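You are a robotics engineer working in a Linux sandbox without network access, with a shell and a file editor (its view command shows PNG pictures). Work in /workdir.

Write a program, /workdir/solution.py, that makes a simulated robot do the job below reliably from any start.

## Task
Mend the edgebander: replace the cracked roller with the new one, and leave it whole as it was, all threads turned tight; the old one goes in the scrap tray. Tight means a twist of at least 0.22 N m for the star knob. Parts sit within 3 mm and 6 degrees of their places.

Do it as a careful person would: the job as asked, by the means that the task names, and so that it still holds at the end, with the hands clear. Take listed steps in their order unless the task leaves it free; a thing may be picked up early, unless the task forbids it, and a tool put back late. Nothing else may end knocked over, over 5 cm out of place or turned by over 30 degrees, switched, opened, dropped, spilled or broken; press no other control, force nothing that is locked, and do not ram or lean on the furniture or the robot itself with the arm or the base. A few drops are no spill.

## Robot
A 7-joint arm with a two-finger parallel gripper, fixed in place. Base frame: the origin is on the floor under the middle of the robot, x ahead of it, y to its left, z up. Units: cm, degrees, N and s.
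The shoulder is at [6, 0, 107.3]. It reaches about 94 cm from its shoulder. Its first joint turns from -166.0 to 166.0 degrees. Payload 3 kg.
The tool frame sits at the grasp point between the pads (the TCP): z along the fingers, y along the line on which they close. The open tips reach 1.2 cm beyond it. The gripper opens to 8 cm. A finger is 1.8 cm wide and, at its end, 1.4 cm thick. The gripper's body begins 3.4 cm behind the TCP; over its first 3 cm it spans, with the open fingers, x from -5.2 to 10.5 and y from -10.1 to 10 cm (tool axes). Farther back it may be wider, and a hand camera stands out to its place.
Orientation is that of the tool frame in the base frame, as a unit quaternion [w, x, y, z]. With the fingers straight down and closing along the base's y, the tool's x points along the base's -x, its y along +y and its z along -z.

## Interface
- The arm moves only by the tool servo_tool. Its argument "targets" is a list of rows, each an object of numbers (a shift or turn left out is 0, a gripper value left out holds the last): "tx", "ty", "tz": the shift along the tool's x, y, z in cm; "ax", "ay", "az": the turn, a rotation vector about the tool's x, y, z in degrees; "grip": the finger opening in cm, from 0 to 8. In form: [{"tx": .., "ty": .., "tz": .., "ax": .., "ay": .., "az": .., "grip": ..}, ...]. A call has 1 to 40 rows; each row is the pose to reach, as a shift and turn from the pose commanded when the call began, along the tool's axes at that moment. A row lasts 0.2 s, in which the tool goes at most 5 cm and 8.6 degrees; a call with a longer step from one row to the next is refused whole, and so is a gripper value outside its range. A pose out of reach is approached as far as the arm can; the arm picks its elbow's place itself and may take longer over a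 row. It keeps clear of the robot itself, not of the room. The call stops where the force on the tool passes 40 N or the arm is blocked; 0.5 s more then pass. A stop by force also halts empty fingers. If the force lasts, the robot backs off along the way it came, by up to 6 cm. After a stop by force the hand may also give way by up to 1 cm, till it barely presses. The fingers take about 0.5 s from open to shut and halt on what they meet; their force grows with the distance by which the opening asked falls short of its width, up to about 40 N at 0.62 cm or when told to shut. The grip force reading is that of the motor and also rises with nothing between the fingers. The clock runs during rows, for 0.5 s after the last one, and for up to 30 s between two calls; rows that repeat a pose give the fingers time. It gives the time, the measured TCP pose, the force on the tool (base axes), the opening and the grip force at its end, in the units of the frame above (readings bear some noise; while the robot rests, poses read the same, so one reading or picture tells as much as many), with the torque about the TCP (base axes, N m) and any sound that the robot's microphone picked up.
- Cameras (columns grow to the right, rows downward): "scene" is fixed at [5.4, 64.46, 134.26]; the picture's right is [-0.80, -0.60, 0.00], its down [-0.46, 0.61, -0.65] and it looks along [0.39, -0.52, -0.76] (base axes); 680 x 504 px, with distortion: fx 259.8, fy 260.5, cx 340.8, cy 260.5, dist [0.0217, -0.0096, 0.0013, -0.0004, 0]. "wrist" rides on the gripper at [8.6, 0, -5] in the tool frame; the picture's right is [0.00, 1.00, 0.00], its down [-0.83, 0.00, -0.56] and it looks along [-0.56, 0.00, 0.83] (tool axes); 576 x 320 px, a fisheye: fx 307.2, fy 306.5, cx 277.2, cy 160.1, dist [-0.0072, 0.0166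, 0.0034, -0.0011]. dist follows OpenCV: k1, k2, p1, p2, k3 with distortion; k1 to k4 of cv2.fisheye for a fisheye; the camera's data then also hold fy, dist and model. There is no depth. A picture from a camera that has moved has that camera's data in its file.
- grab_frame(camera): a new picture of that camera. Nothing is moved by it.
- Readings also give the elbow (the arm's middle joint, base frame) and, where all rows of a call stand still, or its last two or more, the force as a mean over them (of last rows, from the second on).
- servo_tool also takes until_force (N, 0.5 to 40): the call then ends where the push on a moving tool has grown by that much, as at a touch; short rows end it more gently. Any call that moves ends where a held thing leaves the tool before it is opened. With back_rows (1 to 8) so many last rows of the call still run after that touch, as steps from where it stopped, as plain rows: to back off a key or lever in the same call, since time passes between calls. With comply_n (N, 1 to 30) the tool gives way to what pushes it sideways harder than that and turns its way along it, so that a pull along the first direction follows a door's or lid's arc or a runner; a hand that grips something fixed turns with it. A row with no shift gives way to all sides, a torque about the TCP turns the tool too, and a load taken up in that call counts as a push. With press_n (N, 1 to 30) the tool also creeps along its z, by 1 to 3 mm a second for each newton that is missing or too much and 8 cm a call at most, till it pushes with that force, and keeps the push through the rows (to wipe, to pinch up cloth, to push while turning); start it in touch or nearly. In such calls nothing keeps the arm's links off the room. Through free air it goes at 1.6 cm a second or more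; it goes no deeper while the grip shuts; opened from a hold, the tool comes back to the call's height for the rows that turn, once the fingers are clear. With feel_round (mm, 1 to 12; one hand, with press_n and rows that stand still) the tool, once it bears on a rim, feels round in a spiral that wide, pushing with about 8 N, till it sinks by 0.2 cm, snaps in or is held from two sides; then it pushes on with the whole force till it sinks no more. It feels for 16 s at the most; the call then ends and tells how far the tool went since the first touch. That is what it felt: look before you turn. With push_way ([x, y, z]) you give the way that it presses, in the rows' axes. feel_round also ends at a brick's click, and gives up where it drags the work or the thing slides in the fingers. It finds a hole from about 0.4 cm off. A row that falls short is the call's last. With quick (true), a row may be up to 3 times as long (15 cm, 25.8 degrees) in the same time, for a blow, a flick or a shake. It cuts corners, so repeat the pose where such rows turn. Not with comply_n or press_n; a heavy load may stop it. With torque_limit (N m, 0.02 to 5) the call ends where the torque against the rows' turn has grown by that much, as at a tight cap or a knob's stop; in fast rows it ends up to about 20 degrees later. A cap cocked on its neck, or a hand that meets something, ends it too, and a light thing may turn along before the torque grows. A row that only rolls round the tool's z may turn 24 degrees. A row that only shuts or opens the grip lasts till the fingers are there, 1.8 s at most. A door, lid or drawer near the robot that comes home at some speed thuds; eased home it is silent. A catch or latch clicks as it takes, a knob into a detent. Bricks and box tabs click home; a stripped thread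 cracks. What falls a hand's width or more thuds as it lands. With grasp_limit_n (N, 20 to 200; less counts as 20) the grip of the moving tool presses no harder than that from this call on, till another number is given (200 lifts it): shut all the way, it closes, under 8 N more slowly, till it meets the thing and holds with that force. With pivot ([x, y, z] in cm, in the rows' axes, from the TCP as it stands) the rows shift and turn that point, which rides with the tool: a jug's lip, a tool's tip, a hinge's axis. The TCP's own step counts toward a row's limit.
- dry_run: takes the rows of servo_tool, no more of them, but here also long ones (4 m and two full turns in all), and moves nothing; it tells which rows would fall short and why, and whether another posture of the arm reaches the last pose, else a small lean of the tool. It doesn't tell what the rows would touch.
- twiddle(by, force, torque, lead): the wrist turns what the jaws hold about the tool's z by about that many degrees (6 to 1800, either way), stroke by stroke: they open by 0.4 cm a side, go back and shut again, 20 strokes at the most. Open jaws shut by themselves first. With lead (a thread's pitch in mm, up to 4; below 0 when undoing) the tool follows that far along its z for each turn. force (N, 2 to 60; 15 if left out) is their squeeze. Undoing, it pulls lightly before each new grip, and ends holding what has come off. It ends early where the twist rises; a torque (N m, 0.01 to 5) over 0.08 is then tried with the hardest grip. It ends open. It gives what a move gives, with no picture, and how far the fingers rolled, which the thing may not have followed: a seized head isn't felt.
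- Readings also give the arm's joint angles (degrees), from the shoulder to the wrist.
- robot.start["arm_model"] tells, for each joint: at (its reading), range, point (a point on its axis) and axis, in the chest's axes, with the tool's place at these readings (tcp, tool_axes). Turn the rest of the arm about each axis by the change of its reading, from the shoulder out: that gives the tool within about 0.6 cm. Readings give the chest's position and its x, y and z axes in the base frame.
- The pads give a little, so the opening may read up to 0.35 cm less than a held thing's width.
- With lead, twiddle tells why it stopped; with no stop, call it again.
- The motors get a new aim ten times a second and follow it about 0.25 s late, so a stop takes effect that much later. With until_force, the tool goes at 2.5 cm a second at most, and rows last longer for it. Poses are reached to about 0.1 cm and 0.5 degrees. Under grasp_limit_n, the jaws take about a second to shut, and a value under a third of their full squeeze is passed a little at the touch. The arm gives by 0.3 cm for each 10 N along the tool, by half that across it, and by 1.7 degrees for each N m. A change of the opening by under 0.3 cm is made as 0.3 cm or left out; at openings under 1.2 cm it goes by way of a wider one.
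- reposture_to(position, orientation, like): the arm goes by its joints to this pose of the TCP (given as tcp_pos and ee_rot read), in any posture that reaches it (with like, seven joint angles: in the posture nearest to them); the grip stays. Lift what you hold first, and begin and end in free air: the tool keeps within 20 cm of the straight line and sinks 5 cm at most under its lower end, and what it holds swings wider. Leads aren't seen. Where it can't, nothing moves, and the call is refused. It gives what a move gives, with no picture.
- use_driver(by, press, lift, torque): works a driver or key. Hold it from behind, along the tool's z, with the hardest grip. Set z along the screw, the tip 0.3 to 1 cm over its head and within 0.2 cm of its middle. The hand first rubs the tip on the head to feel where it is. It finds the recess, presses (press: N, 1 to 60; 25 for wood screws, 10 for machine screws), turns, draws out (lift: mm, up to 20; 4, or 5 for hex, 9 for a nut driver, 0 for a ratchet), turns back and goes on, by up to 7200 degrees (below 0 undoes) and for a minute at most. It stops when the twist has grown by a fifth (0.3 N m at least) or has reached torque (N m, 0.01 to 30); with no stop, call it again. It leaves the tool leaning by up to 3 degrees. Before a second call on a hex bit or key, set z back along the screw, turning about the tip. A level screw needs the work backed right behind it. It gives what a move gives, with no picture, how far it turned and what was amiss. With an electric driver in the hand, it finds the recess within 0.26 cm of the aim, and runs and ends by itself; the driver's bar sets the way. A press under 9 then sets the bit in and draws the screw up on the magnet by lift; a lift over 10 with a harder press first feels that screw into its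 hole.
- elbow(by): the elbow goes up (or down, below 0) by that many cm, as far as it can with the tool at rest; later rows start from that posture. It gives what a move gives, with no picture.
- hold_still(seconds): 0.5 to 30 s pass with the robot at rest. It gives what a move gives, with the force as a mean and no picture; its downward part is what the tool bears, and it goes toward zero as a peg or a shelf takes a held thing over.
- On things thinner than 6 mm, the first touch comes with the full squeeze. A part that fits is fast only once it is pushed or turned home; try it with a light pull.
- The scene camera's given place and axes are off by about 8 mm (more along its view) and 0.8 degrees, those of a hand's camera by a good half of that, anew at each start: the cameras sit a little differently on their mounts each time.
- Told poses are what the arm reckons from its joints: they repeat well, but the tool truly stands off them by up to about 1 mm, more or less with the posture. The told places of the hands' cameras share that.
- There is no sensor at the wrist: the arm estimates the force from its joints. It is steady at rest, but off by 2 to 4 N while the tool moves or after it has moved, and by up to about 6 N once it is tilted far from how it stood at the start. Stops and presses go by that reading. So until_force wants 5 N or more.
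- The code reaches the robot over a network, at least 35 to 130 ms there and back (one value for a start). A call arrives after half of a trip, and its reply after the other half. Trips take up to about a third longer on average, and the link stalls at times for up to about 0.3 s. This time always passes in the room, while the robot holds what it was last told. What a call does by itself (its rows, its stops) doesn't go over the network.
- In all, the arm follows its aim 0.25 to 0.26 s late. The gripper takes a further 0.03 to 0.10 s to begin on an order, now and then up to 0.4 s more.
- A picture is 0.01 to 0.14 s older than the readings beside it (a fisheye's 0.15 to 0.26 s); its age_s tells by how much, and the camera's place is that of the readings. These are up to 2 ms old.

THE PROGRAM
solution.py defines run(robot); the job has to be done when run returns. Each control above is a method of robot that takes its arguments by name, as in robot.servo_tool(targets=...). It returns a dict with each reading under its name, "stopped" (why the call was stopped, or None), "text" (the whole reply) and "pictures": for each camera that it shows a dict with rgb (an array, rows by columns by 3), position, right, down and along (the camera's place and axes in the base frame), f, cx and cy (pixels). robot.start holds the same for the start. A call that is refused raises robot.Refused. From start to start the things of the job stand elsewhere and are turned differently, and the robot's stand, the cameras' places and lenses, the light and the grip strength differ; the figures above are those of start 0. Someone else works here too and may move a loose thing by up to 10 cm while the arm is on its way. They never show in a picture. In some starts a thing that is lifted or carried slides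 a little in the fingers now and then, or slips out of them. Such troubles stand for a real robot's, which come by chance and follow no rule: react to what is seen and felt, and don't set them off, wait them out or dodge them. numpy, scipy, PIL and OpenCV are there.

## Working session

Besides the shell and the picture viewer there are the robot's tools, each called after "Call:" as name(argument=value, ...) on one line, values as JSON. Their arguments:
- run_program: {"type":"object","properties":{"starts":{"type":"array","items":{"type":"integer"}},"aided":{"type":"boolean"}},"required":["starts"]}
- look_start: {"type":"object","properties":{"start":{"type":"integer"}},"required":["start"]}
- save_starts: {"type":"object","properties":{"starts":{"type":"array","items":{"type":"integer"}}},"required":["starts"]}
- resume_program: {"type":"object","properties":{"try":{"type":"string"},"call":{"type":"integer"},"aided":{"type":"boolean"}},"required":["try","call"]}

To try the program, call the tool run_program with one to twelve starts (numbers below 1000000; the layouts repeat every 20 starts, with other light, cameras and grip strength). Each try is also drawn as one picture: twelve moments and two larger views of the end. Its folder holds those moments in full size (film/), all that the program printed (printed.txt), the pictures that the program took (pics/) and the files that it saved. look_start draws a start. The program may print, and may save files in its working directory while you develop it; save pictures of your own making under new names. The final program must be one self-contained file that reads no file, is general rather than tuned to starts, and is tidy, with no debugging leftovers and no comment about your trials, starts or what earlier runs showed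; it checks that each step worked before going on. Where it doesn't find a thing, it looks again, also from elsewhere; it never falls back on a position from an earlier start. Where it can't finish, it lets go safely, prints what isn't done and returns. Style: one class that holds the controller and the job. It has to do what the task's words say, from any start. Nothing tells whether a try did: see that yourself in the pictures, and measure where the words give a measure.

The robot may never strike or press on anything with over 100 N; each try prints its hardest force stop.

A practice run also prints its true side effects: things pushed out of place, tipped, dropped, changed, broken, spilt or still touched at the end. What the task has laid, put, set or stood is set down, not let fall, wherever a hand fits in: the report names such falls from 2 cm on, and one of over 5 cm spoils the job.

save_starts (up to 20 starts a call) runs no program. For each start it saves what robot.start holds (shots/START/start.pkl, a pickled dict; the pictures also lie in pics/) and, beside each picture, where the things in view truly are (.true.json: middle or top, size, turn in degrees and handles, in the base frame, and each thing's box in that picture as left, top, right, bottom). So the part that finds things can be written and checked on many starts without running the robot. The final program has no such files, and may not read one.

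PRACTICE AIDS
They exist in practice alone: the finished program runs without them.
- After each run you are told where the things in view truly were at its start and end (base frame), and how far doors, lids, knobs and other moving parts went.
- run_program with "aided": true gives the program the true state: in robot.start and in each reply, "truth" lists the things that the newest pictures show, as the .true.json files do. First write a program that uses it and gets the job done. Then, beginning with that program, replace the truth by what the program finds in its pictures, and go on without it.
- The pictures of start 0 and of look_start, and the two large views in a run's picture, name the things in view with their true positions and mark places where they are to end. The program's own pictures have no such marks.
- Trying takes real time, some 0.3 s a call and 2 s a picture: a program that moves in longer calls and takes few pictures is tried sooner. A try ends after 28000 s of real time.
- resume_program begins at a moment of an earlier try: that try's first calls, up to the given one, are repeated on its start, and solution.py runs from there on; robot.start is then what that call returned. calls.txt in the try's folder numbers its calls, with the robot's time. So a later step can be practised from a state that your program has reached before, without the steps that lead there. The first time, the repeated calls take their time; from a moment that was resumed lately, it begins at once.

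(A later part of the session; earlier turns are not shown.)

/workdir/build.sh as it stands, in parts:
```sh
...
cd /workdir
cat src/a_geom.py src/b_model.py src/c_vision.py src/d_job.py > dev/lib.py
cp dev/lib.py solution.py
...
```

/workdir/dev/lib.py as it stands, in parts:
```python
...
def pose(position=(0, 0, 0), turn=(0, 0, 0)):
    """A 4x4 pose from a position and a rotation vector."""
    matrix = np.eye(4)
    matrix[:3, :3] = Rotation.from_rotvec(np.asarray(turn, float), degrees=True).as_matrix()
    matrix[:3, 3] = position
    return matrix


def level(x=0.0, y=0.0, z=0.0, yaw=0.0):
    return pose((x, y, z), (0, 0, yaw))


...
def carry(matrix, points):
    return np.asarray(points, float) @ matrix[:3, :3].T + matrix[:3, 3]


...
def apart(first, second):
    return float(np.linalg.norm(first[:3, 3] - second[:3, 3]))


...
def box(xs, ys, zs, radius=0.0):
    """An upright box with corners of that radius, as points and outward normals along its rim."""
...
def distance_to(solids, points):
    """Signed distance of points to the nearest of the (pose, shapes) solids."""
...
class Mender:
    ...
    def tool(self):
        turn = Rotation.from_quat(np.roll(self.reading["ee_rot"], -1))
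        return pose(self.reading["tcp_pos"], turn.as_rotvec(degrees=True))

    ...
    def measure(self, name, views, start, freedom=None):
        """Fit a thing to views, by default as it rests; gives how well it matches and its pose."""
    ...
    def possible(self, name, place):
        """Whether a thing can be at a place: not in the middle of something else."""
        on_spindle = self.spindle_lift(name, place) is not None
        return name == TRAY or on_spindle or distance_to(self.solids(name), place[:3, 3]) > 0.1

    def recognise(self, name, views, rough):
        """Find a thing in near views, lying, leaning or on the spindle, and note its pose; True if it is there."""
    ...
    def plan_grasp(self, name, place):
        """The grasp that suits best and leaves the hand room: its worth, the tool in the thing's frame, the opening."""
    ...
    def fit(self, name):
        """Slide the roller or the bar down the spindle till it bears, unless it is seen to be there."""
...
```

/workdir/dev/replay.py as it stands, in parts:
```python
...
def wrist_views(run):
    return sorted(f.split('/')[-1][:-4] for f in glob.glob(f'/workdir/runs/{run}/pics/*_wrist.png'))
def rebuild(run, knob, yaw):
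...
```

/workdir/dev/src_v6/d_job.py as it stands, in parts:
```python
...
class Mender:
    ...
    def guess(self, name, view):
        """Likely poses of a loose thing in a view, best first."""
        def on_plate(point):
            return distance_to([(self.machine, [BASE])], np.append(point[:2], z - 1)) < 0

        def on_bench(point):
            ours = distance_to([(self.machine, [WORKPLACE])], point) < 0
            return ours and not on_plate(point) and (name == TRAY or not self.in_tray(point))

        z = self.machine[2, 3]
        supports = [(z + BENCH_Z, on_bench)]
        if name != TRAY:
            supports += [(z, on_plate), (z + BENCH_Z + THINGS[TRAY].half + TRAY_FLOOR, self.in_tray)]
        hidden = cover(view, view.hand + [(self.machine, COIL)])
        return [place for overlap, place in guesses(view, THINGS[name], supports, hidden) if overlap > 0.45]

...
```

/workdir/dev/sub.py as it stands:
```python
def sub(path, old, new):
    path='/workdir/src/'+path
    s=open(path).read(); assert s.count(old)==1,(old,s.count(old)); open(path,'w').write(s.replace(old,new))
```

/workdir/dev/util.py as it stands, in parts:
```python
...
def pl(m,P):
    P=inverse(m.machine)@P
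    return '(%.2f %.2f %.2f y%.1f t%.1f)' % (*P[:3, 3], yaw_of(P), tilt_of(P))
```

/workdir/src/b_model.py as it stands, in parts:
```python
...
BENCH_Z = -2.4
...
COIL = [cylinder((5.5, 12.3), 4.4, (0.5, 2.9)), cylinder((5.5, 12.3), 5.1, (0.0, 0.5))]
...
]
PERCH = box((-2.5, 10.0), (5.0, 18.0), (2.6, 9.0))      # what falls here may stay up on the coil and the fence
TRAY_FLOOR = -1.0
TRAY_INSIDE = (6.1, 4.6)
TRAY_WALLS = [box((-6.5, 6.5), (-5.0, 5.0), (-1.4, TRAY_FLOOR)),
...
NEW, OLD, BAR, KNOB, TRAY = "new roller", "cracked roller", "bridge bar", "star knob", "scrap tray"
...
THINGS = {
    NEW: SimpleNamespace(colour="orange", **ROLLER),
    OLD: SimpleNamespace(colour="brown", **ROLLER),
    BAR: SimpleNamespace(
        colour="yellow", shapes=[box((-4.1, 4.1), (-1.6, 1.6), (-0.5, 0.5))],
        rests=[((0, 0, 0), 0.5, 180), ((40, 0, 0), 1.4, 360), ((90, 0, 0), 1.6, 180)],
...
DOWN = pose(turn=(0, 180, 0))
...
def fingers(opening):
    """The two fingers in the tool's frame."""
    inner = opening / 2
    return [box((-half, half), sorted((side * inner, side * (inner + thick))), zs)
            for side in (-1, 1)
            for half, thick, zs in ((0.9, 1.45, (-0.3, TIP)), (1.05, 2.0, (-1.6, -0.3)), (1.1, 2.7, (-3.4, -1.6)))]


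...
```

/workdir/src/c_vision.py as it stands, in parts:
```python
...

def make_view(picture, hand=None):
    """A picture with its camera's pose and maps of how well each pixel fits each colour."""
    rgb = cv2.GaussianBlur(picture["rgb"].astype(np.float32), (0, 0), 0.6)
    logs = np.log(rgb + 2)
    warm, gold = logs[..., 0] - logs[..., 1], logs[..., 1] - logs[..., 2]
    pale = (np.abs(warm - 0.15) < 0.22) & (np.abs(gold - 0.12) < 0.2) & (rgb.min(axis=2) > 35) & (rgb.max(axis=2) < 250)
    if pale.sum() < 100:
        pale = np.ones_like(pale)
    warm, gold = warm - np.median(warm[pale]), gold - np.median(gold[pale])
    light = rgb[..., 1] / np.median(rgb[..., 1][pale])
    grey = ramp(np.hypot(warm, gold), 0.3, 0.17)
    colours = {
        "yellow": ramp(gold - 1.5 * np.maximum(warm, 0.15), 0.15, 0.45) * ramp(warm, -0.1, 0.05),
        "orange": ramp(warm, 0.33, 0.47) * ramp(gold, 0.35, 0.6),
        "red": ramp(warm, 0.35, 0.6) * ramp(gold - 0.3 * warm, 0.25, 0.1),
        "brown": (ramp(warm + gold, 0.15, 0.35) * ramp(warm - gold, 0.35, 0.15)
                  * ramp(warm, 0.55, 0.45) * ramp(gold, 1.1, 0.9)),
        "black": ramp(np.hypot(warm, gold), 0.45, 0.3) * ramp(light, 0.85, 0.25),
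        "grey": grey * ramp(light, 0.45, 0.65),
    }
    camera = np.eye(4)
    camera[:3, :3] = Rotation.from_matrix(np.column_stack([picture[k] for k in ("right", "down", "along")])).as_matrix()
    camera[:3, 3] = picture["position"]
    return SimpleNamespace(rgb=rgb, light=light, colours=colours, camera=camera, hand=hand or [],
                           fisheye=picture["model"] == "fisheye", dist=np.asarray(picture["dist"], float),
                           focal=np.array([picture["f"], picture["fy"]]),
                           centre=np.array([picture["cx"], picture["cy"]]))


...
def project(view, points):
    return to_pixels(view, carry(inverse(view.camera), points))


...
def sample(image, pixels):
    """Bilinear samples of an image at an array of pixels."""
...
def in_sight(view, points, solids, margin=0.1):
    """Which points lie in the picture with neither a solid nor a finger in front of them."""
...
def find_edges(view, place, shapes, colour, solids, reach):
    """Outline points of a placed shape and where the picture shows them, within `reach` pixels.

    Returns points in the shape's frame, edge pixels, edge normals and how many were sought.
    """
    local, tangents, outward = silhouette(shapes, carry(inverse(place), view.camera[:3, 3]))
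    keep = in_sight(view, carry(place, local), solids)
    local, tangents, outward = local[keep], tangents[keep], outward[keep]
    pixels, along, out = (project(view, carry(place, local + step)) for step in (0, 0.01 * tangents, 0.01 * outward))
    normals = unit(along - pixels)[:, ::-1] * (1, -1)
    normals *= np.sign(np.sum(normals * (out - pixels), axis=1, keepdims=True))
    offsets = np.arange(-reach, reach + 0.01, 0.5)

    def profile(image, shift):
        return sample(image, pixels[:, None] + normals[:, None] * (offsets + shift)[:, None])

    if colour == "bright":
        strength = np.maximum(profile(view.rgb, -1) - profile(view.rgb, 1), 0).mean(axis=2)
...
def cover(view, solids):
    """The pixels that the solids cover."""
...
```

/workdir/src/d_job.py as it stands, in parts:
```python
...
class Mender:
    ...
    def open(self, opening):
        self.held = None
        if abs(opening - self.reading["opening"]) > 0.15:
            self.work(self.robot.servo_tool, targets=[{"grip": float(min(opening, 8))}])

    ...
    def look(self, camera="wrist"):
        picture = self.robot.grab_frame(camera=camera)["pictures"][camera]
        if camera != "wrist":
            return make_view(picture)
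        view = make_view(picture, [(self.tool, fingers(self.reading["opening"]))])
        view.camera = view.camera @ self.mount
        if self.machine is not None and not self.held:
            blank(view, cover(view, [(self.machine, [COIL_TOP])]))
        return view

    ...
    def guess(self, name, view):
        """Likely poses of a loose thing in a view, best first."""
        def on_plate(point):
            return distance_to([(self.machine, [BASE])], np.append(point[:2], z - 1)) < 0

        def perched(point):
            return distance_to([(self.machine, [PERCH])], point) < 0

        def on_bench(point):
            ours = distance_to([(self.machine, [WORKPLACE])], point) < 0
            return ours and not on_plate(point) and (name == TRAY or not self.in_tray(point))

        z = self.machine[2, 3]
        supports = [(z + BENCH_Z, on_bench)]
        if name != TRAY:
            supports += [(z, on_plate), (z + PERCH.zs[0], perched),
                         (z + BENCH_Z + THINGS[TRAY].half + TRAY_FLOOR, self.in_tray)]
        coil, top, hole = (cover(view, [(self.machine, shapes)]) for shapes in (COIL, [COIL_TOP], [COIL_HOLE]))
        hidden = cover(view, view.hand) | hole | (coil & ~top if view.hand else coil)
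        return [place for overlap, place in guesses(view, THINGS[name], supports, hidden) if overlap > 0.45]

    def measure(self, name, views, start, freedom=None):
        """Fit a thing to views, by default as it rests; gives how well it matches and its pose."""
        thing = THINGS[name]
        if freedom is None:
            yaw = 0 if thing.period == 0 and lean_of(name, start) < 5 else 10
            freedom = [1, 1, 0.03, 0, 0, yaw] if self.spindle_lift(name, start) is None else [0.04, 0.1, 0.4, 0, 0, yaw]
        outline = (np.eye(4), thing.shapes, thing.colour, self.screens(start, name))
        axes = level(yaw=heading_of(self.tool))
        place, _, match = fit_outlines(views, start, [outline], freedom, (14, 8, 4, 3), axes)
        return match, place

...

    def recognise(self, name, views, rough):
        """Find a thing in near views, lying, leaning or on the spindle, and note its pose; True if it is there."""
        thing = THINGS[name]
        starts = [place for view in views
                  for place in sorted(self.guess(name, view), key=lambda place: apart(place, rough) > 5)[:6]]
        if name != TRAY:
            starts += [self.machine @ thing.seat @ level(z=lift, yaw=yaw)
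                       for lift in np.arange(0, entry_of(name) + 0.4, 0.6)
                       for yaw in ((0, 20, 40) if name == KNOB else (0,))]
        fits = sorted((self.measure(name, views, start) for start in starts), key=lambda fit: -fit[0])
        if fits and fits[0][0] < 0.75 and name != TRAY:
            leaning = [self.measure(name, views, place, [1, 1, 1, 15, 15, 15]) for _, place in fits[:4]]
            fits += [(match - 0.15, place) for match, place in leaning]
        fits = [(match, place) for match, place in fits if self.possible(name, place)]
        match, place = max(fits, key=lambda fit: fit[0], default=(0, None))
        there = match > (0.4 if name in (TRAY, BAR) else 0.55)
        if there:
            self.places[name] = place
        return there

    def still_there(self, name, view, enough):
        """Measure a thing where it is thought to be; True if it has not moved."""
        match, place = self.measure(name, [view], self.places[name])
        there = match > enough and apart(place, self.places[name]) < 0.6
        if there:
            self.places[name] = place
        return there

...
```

View /workdir/dev/a.png

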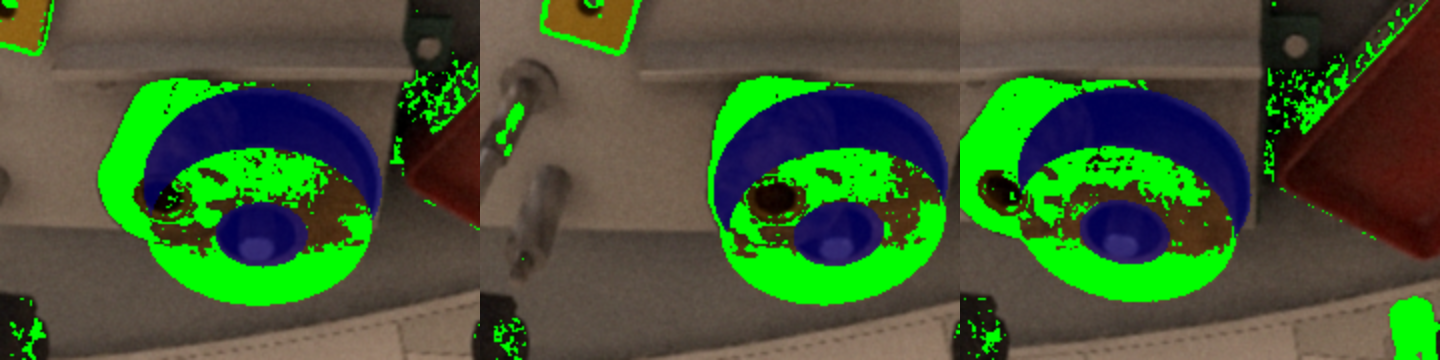

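```bash
cd /workdir/dev && cp src_v6/*.py ../src/ && python3 - <<'E'
from sub import sub
sub('b_model.py','''TRAY_FLOOR = -1.0
''','''PERCH = box((-2.5, 10.0), (5.0, 18.0), (2.6, 9.0))      # what falls here may stay up on the coil and the fence
TRAY_FLOOR = -1.0
''')
sub('d_job.py','''        def on_bench(point):
''','''        def perched(point):
            return distance_to([(self.machine, [PERCH])], point) < 0

        def on_bench(point):
''')
sub('d_job.py','''            supports += [(z, on_plate), (z + BENCH_Z + THINGS[TRAY].half + TRAY_FLOOR, self.in_tray)]
        hidden = cover(view, view.hand + [(self.machine, COIL)])
''','''            supports += [(z, on_plate), (z + PERCH.zs[0], perched),
                         (z + BENCH_Z + THINGS[TRAY].half + TRAY_FLOOR, self.in_tray)]
        hidden = cover(view, view.hand) | (view.coil > 0)
''')
sub('d_job.py','''        if camera != "wrist":
            return make_view(picture)
        view = make_view(picture, [(self.tool, fingers(self.reading["opening"]))])
        view.camera = view.camera @ self.mount
        return view
''','''        view = make_view(picture)
        if camera == "wrist":
            view.hand = [(self.tool, fingers(self.reading["opening"]))]
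            view.camera = view.camera @ self.mount
        if self.machine is not None:
            view.coil = cv2.dilate(cover(view, [(self.machine, COIL)]).astype(np.uint8), np.ones((5, 5)))
        return view
''')
sub('c_vision.py','def make_view(picture, hand=None):','def make_view(picture):')
sub('c_vision.py','camera=camera, hand=hand or [],','camera=camera, hand=[], coil=0 * light,')
sub('c_vision.py','''    keep = in_sight(view, carry(place, local), solids)
''','''    keep = in_sight(view, carry(place, local), solids)
    if colour == "brown":   # such an outline does not show against the brown coil
        keep &= sample(view.coil, project(view, carry(place, local))) < 0.5
''')
sub('d_job.py','''        starts = [place for view in views
                  for place in sorted(self.guess(name, view), key=lambda place: apart(place, rough) > 5)[:6]]
''','''        starts = [rough] + [place for view in views for place in sorted(self.guess(name, view), key=astray)[:6]]
''')
sub('d_job.py','''        thing = THINGS[name]
        starts = [rough]''','''        def astray(place):
            return apart(place, rough) > 5

        thing = THINGS[name]
        starts = [rough]''')
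print(open('../src/d_job.py').read().split('def recognise')[1].split('def still_there')[0])
E
```

```text
(self, name, views, rough):
        """Find a thing in near views, lying, leaning or on the spindle, and note its pose; True if it is there."""
        def astray(place):
            return apart(place, rough) > 5

        thing = THINGS[name]
        starts = [rough] + [place for view in views for place in sorted(self.guess(name, view), key=astray)[:6]]
        if name != TRAY:
            starts += [self.machine @ thing.seat @ level(z=lift, yaw=yaw)
                       for lift in np.arange(0, entry_of(name) + 0.4, 0.6)
                       for yaw in ((0, 20, 40) if name == KNOB else (0,))]
        fits = sorted((self.measure(name, views, start) for start in starts), key=lambda fit: -fit[0])
        if fits and fits[0][0] < 0.75 and name != TRAY:
            leaning = [self.measure(name, views, place, [1, 1, 1, 15, 15, 15]) for _, place in fits[:4]]
            fits += [(match - 0.15, place) for match, place in leaning]
        fits = [(match, place) for match, place in fits if self.possible(name, place)]
        match, place = max(fits, key=lambda fit: fit[0], default=(0, None))
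        there = match > (0.4 if name in (TRAY, BAR) else 0.55)
        if there:
            self.places[name] = place
        return there

    
```

```bash
cd /workdir/dev && python3 - <<'E'
from sub import sub
sub('d_job.py','''        thing = THINGS[name]
        starts = [rough] +''','''        def rank(fit):
            return 0.2 * astray(fit[1]) - fit[0]

        thing = THINGS[name]
        starts = [rough] +''')
sub('d_job.py','''        fits = sorted((self.measure(name, views, start) for start in starts), key=lambda fit: -fit[0])
        if fits and fits[0][0] < 0.75 and name != TRAY:
''','''        fits = sorted((self.measure(name, views, start) for start in starts), key=rank)
        if rank(fits[0]) > -0.75 and name != TRAY:
''')
sub('d_job.py','''        match, place = max(fits, key=lambda fit: fit[0], default=(0, None))
        there = match > (0.4 if name in (TRAY, BAR) else 0.55)
        if there:
            self.places[name] = place
        return there
''','''        if fits:
            self.places[name] = min(fits, key=rank)[1]
        return bool(fits)
''')
sub('d_job.py','''        fits = [(match, place) for match, place in fits if self.possible(name, place)]
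''','''        enough = 0.4 if name in (TRAY, BAR) else 0.55
        fits = [(match, place) for match, place in fits if match > enough and self.possible(name, place)]
''')
E
cd /workdir; cat src/a_geom.py src/b_model.py src/c_vision.py src/d_job.py > dev/lib.py; cd dev; sed -i "s/v=make_view(d\['pic'\], \(.*\) if d\['pic'\]\['model'\]=='fisheye' else None);/v=make_view(d['pic']); v.hand=\1 if d['pic']['model']=='fisheye' else [];/" util.py; cat > t12.py <<'E'
from replay import *
m,view0=rebuild('070_start275',(42.1,40.7),45)
def view(n):
    v=view0(n+'_wrist'); v.coil=cv2.dilate(cover(v,[(m.machine,COIL)]).astype(np.uint8),np.ones((5,5))); return v
m.places={}
for n in wrist_views('070_start275')[38:75]:
    v=view(n[:3]); g=[pl(m,g) for g in m.guess(OLD,v)[:3] if apart(g,m.machine@level(0.4,9.6,4.5))<4]
    if g: print(n[:3],pl(m,v.tool@DOWN),g)
vs=[view(n) for n in ('191','193')]
for rough in (level(0.06,10.14,4.7,-25)@pose(turn=(0,90,0)),level(0.06,10.11,4.7),level(-3,13,8)):
    ok=m.recognise(OLD,vs,m.machine@rough); print(ok, pl(m,m.places[OLD]) if ok else '')
    if ok: P=m.places.pop(OLD); print('  ',[round(m.measure(OLD,[v],P)[0],2) for v in vs],m.plan_grasp(OLD,P)[0])
E
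python3 t12.py
```

```text
machine [42.   40.73 76.43] 0.92 [ 0.37 -0.15 -0.28]
189 (-3.22 12.47 14.97 y-0.0 t0.3) ['(0.06 9.54 4.70 y-45.0 t0.0)', '(0.14 9.51 4.70 y-25.0 t90.0)', '(2.07 8.94 2.10 y-35.0 t90.0)']
193 (-3.22 16.52 15.02 y-0.0 t0.3) ['(0.05 9.85 4.70 y-45.0 t90.0)']
202 (-10.06 22.03 24.26 y-0.1 t0.4) ['(2.05 8.25 2.10 y-45.0 t90.0)']
210 (11.05 22.80 11.31 y-0.0 t0.4) ['(1.24 8.29 2.10 y75.0 t90.0)']
216 (0.55 14.47 11.28 y-0.0 t0.5) ['(0.20 9.97 4.70 y-45.0 t90.0)', '(0.12 10.00 4.70 y-45.0 t0.0)']
229 (-6.06 38.01 24.32 y-0.0 t0.4) ['(0.27 9.61 4.70 y115.0 t90.0)']
238 (1.98 12.01 24.21 y60.4 t0.2) ['(0.39 10.03 2.10 y-45.0 t0.0)', '(0.43 10.06 2.10 y95.0 t90.0)']
247 (1.98 6.04 24.27 y-59.7 t0.1) ['(0.33 9.08 2.10 y-45.0 t0.0)', '(0.45 9.08 2.10 y85.0 t90.0)', '(0.14 9.62 4.70 y-45.0 t0.0)']
257 (7.78 19.98 11.29 y-0.2 t0.6) ['(0.24 9.80 4.70 y-45.0 t0.0)', '(0.23 9.74 4.70 y105.0 t90.0)', '(0.54 7.32 2.10 y125.0 t90.0)']
265 (2.29 25.97 11.26 y0.2 t0.3) ['(1.73 7.51 2.10 y-45.0 t90.0)', '(1.58 7.54 2.10 y-45.0 t0.0)']
268 (-10.02 22.02 24.23 y-0.3 t0.4) ['(0.06 9.70 4.70 y-45.0 t90.0)', '(0.04 9.67 4.70 y-45.0 t0.0)', '(2.04 8.27 2.10 y-45.0 t90.0)']
274 (1.98 12.33 11.29 y0.0 t0.3) ['(0.16 9.80 4.70 y-45.0 t0.0)']
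290 (-6.02 37.94 24.30 y-0.1 t0.4) ['(0.30 9.61 4.70 y115.0 t90.0)']
True (0.37 9.56 4.36 y-43.1 t5.5)
   [np.float64(0.83), np.float64(0.95)] 0.01636285898467993
True (0.37 9.56 4.36 y-43.1 t5.5)
   [np.float64(0.83), np.float64(0.95)] 0.01636285898467993
True (22.19 36.70 -0.29 y36.0 t90.0)
   [np.float64(0.83), 0.0] -1.6133939042389485
```

```bash
cd /workdir && md5sum solution.py dev/final_v6.py && wc -l src/*.py solution.py && for f in a_geom b_model c_vision d_job; do diff dev/src_v6/$f.py src/$f.py; done; cat build.sh
```

```text
34a77e9f520357d86dad89d1c77162dc  solution.py
34a77e9f520357d86dad89d1c77162dc  dev/final_v6.py
   160 src/a_geom.py
    99 src/b_model.py
   265 src/c_vision.py
   676 src/d_job.py
  1187 solution.py
  2387 total
21a22
> PERCH = box((-2.5, 10.0), (5.0, 18.0), (2.6, 9.0))      # what falls here may stay up on the coil and the fence
7c7
< def make_view(picture, hand=None):
---
> def make_view(picture):
30c30
<     return SimpleNamespace(rgb=rgb, light=light, colours=colours, camera=camera, hand=hand or [],
---
>     return SimpleNamespace(rgb=rgb, light=light, colours=colours, camera=camera, hand=[], coil=0 * light,
98a99,100
>     if colour == "brown":   # such an outline does not show against the brown coil
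>         keep &= sample(view.coil, project(view, carry(place, local))) < 0.5
156,159c156,161
<         if camera != "wrist":
<             return make_view(picture)
<         view = make_view(picture, [(self.tool, fingers(self.reading["opening"]))])
<         view.camera = view.camera @ self.mount
---
>         view = make_view(picture)
>         if camera == "wrist":
>             view.hand = [(self.tool, fingers(self.reading["opening"]))]
>             view.camera = view.camera @ self.mount
>         if self.machine is not None:
>             view.coil = cv2.dilate(cover(view, [(self.machine, COIL)]).astype(np.uint8), np.ones((5, 5)))
245a248,250
>         def perched(point):
>             return distance_to([(self.machine, [PERCH])], point) < 0
> 
253,254c258,260
<             supports += [(z, on_plate), (z + BENCH_Z + THINGS[TRAY].half + TRAY_FLOOR, self.in_tray)]
<         hidden = cover(view, view.hand + [(self.machine, COIL)])
---
>             supports += [(z, on_plate), (z + PERCH.zs[0], perched),
>                          (z + BENCH_Z + THINGS[TRAY].half + TRAY_FLOOR, self.in_tray)]
>         hidden = cover(view, view.hand) | (view.coil > 0)
274a281,286
>         def astray(place):
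>             return apart(place, rough) > 5
> 
>         def rank(fit):
>             return 0.2 * astray(fit[1]) - fit[0]
> 
276,277c288
<         starts = [place for view in views
<                   for place in sorted(self.guess(name, view), key=lambda place: apart(place, rough) > 5)[:6]]
---
>         starts = [rough] + [place for view in views for place in sorted(self.guess(name, view), key=astray)[:6]]
282,283c293,294
<         fits = sorted((self.measure(name, views, start) for start in starts), key=lambda fit: -fit[0])
<         if fits and fits[0][0] < 0.75 and name != TRAY:
---
>         fits = sorted((self.measure(name, views, start) for start in starts), key=rank)
>         if rank(fits[0]) > -0.75 and name != TRAY:
286,291c297,301
<         fits = [(match, place) for match, place in fits if self.possible(name, place)]
<         match, place = max(fits, key=lambda fit: fit[0], default=(0, None))
<         there = match > (0.4 if name in (TRAY, BAR) else 0.55)
<         if there:
<             self.places[name] = place
<         return there
---
>         enough = 0.4 if name in (TRAY, BAR) else 0.55
>         fits = [(match, place) for match, place in fits if match > enough and self.possible(name, place)]
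>         if fits:
>             self.places[name] = min(fits, key=rank)[1]
>         return bool(fits)
#!/bin/bash
# build.sh final | dev [extra files]
cd /workdir
cat src/a_geom.py src/b_model.py src/c_vision.py src/d_job.py > dev/lib.py
cp dev/lib.py solution.py
if [ "$1" != final ]; then shift; cat dev/trace.py "$@" >> solution.py; fi
python3 -m py_compile solution.py && wc -l dev/lib.py
```

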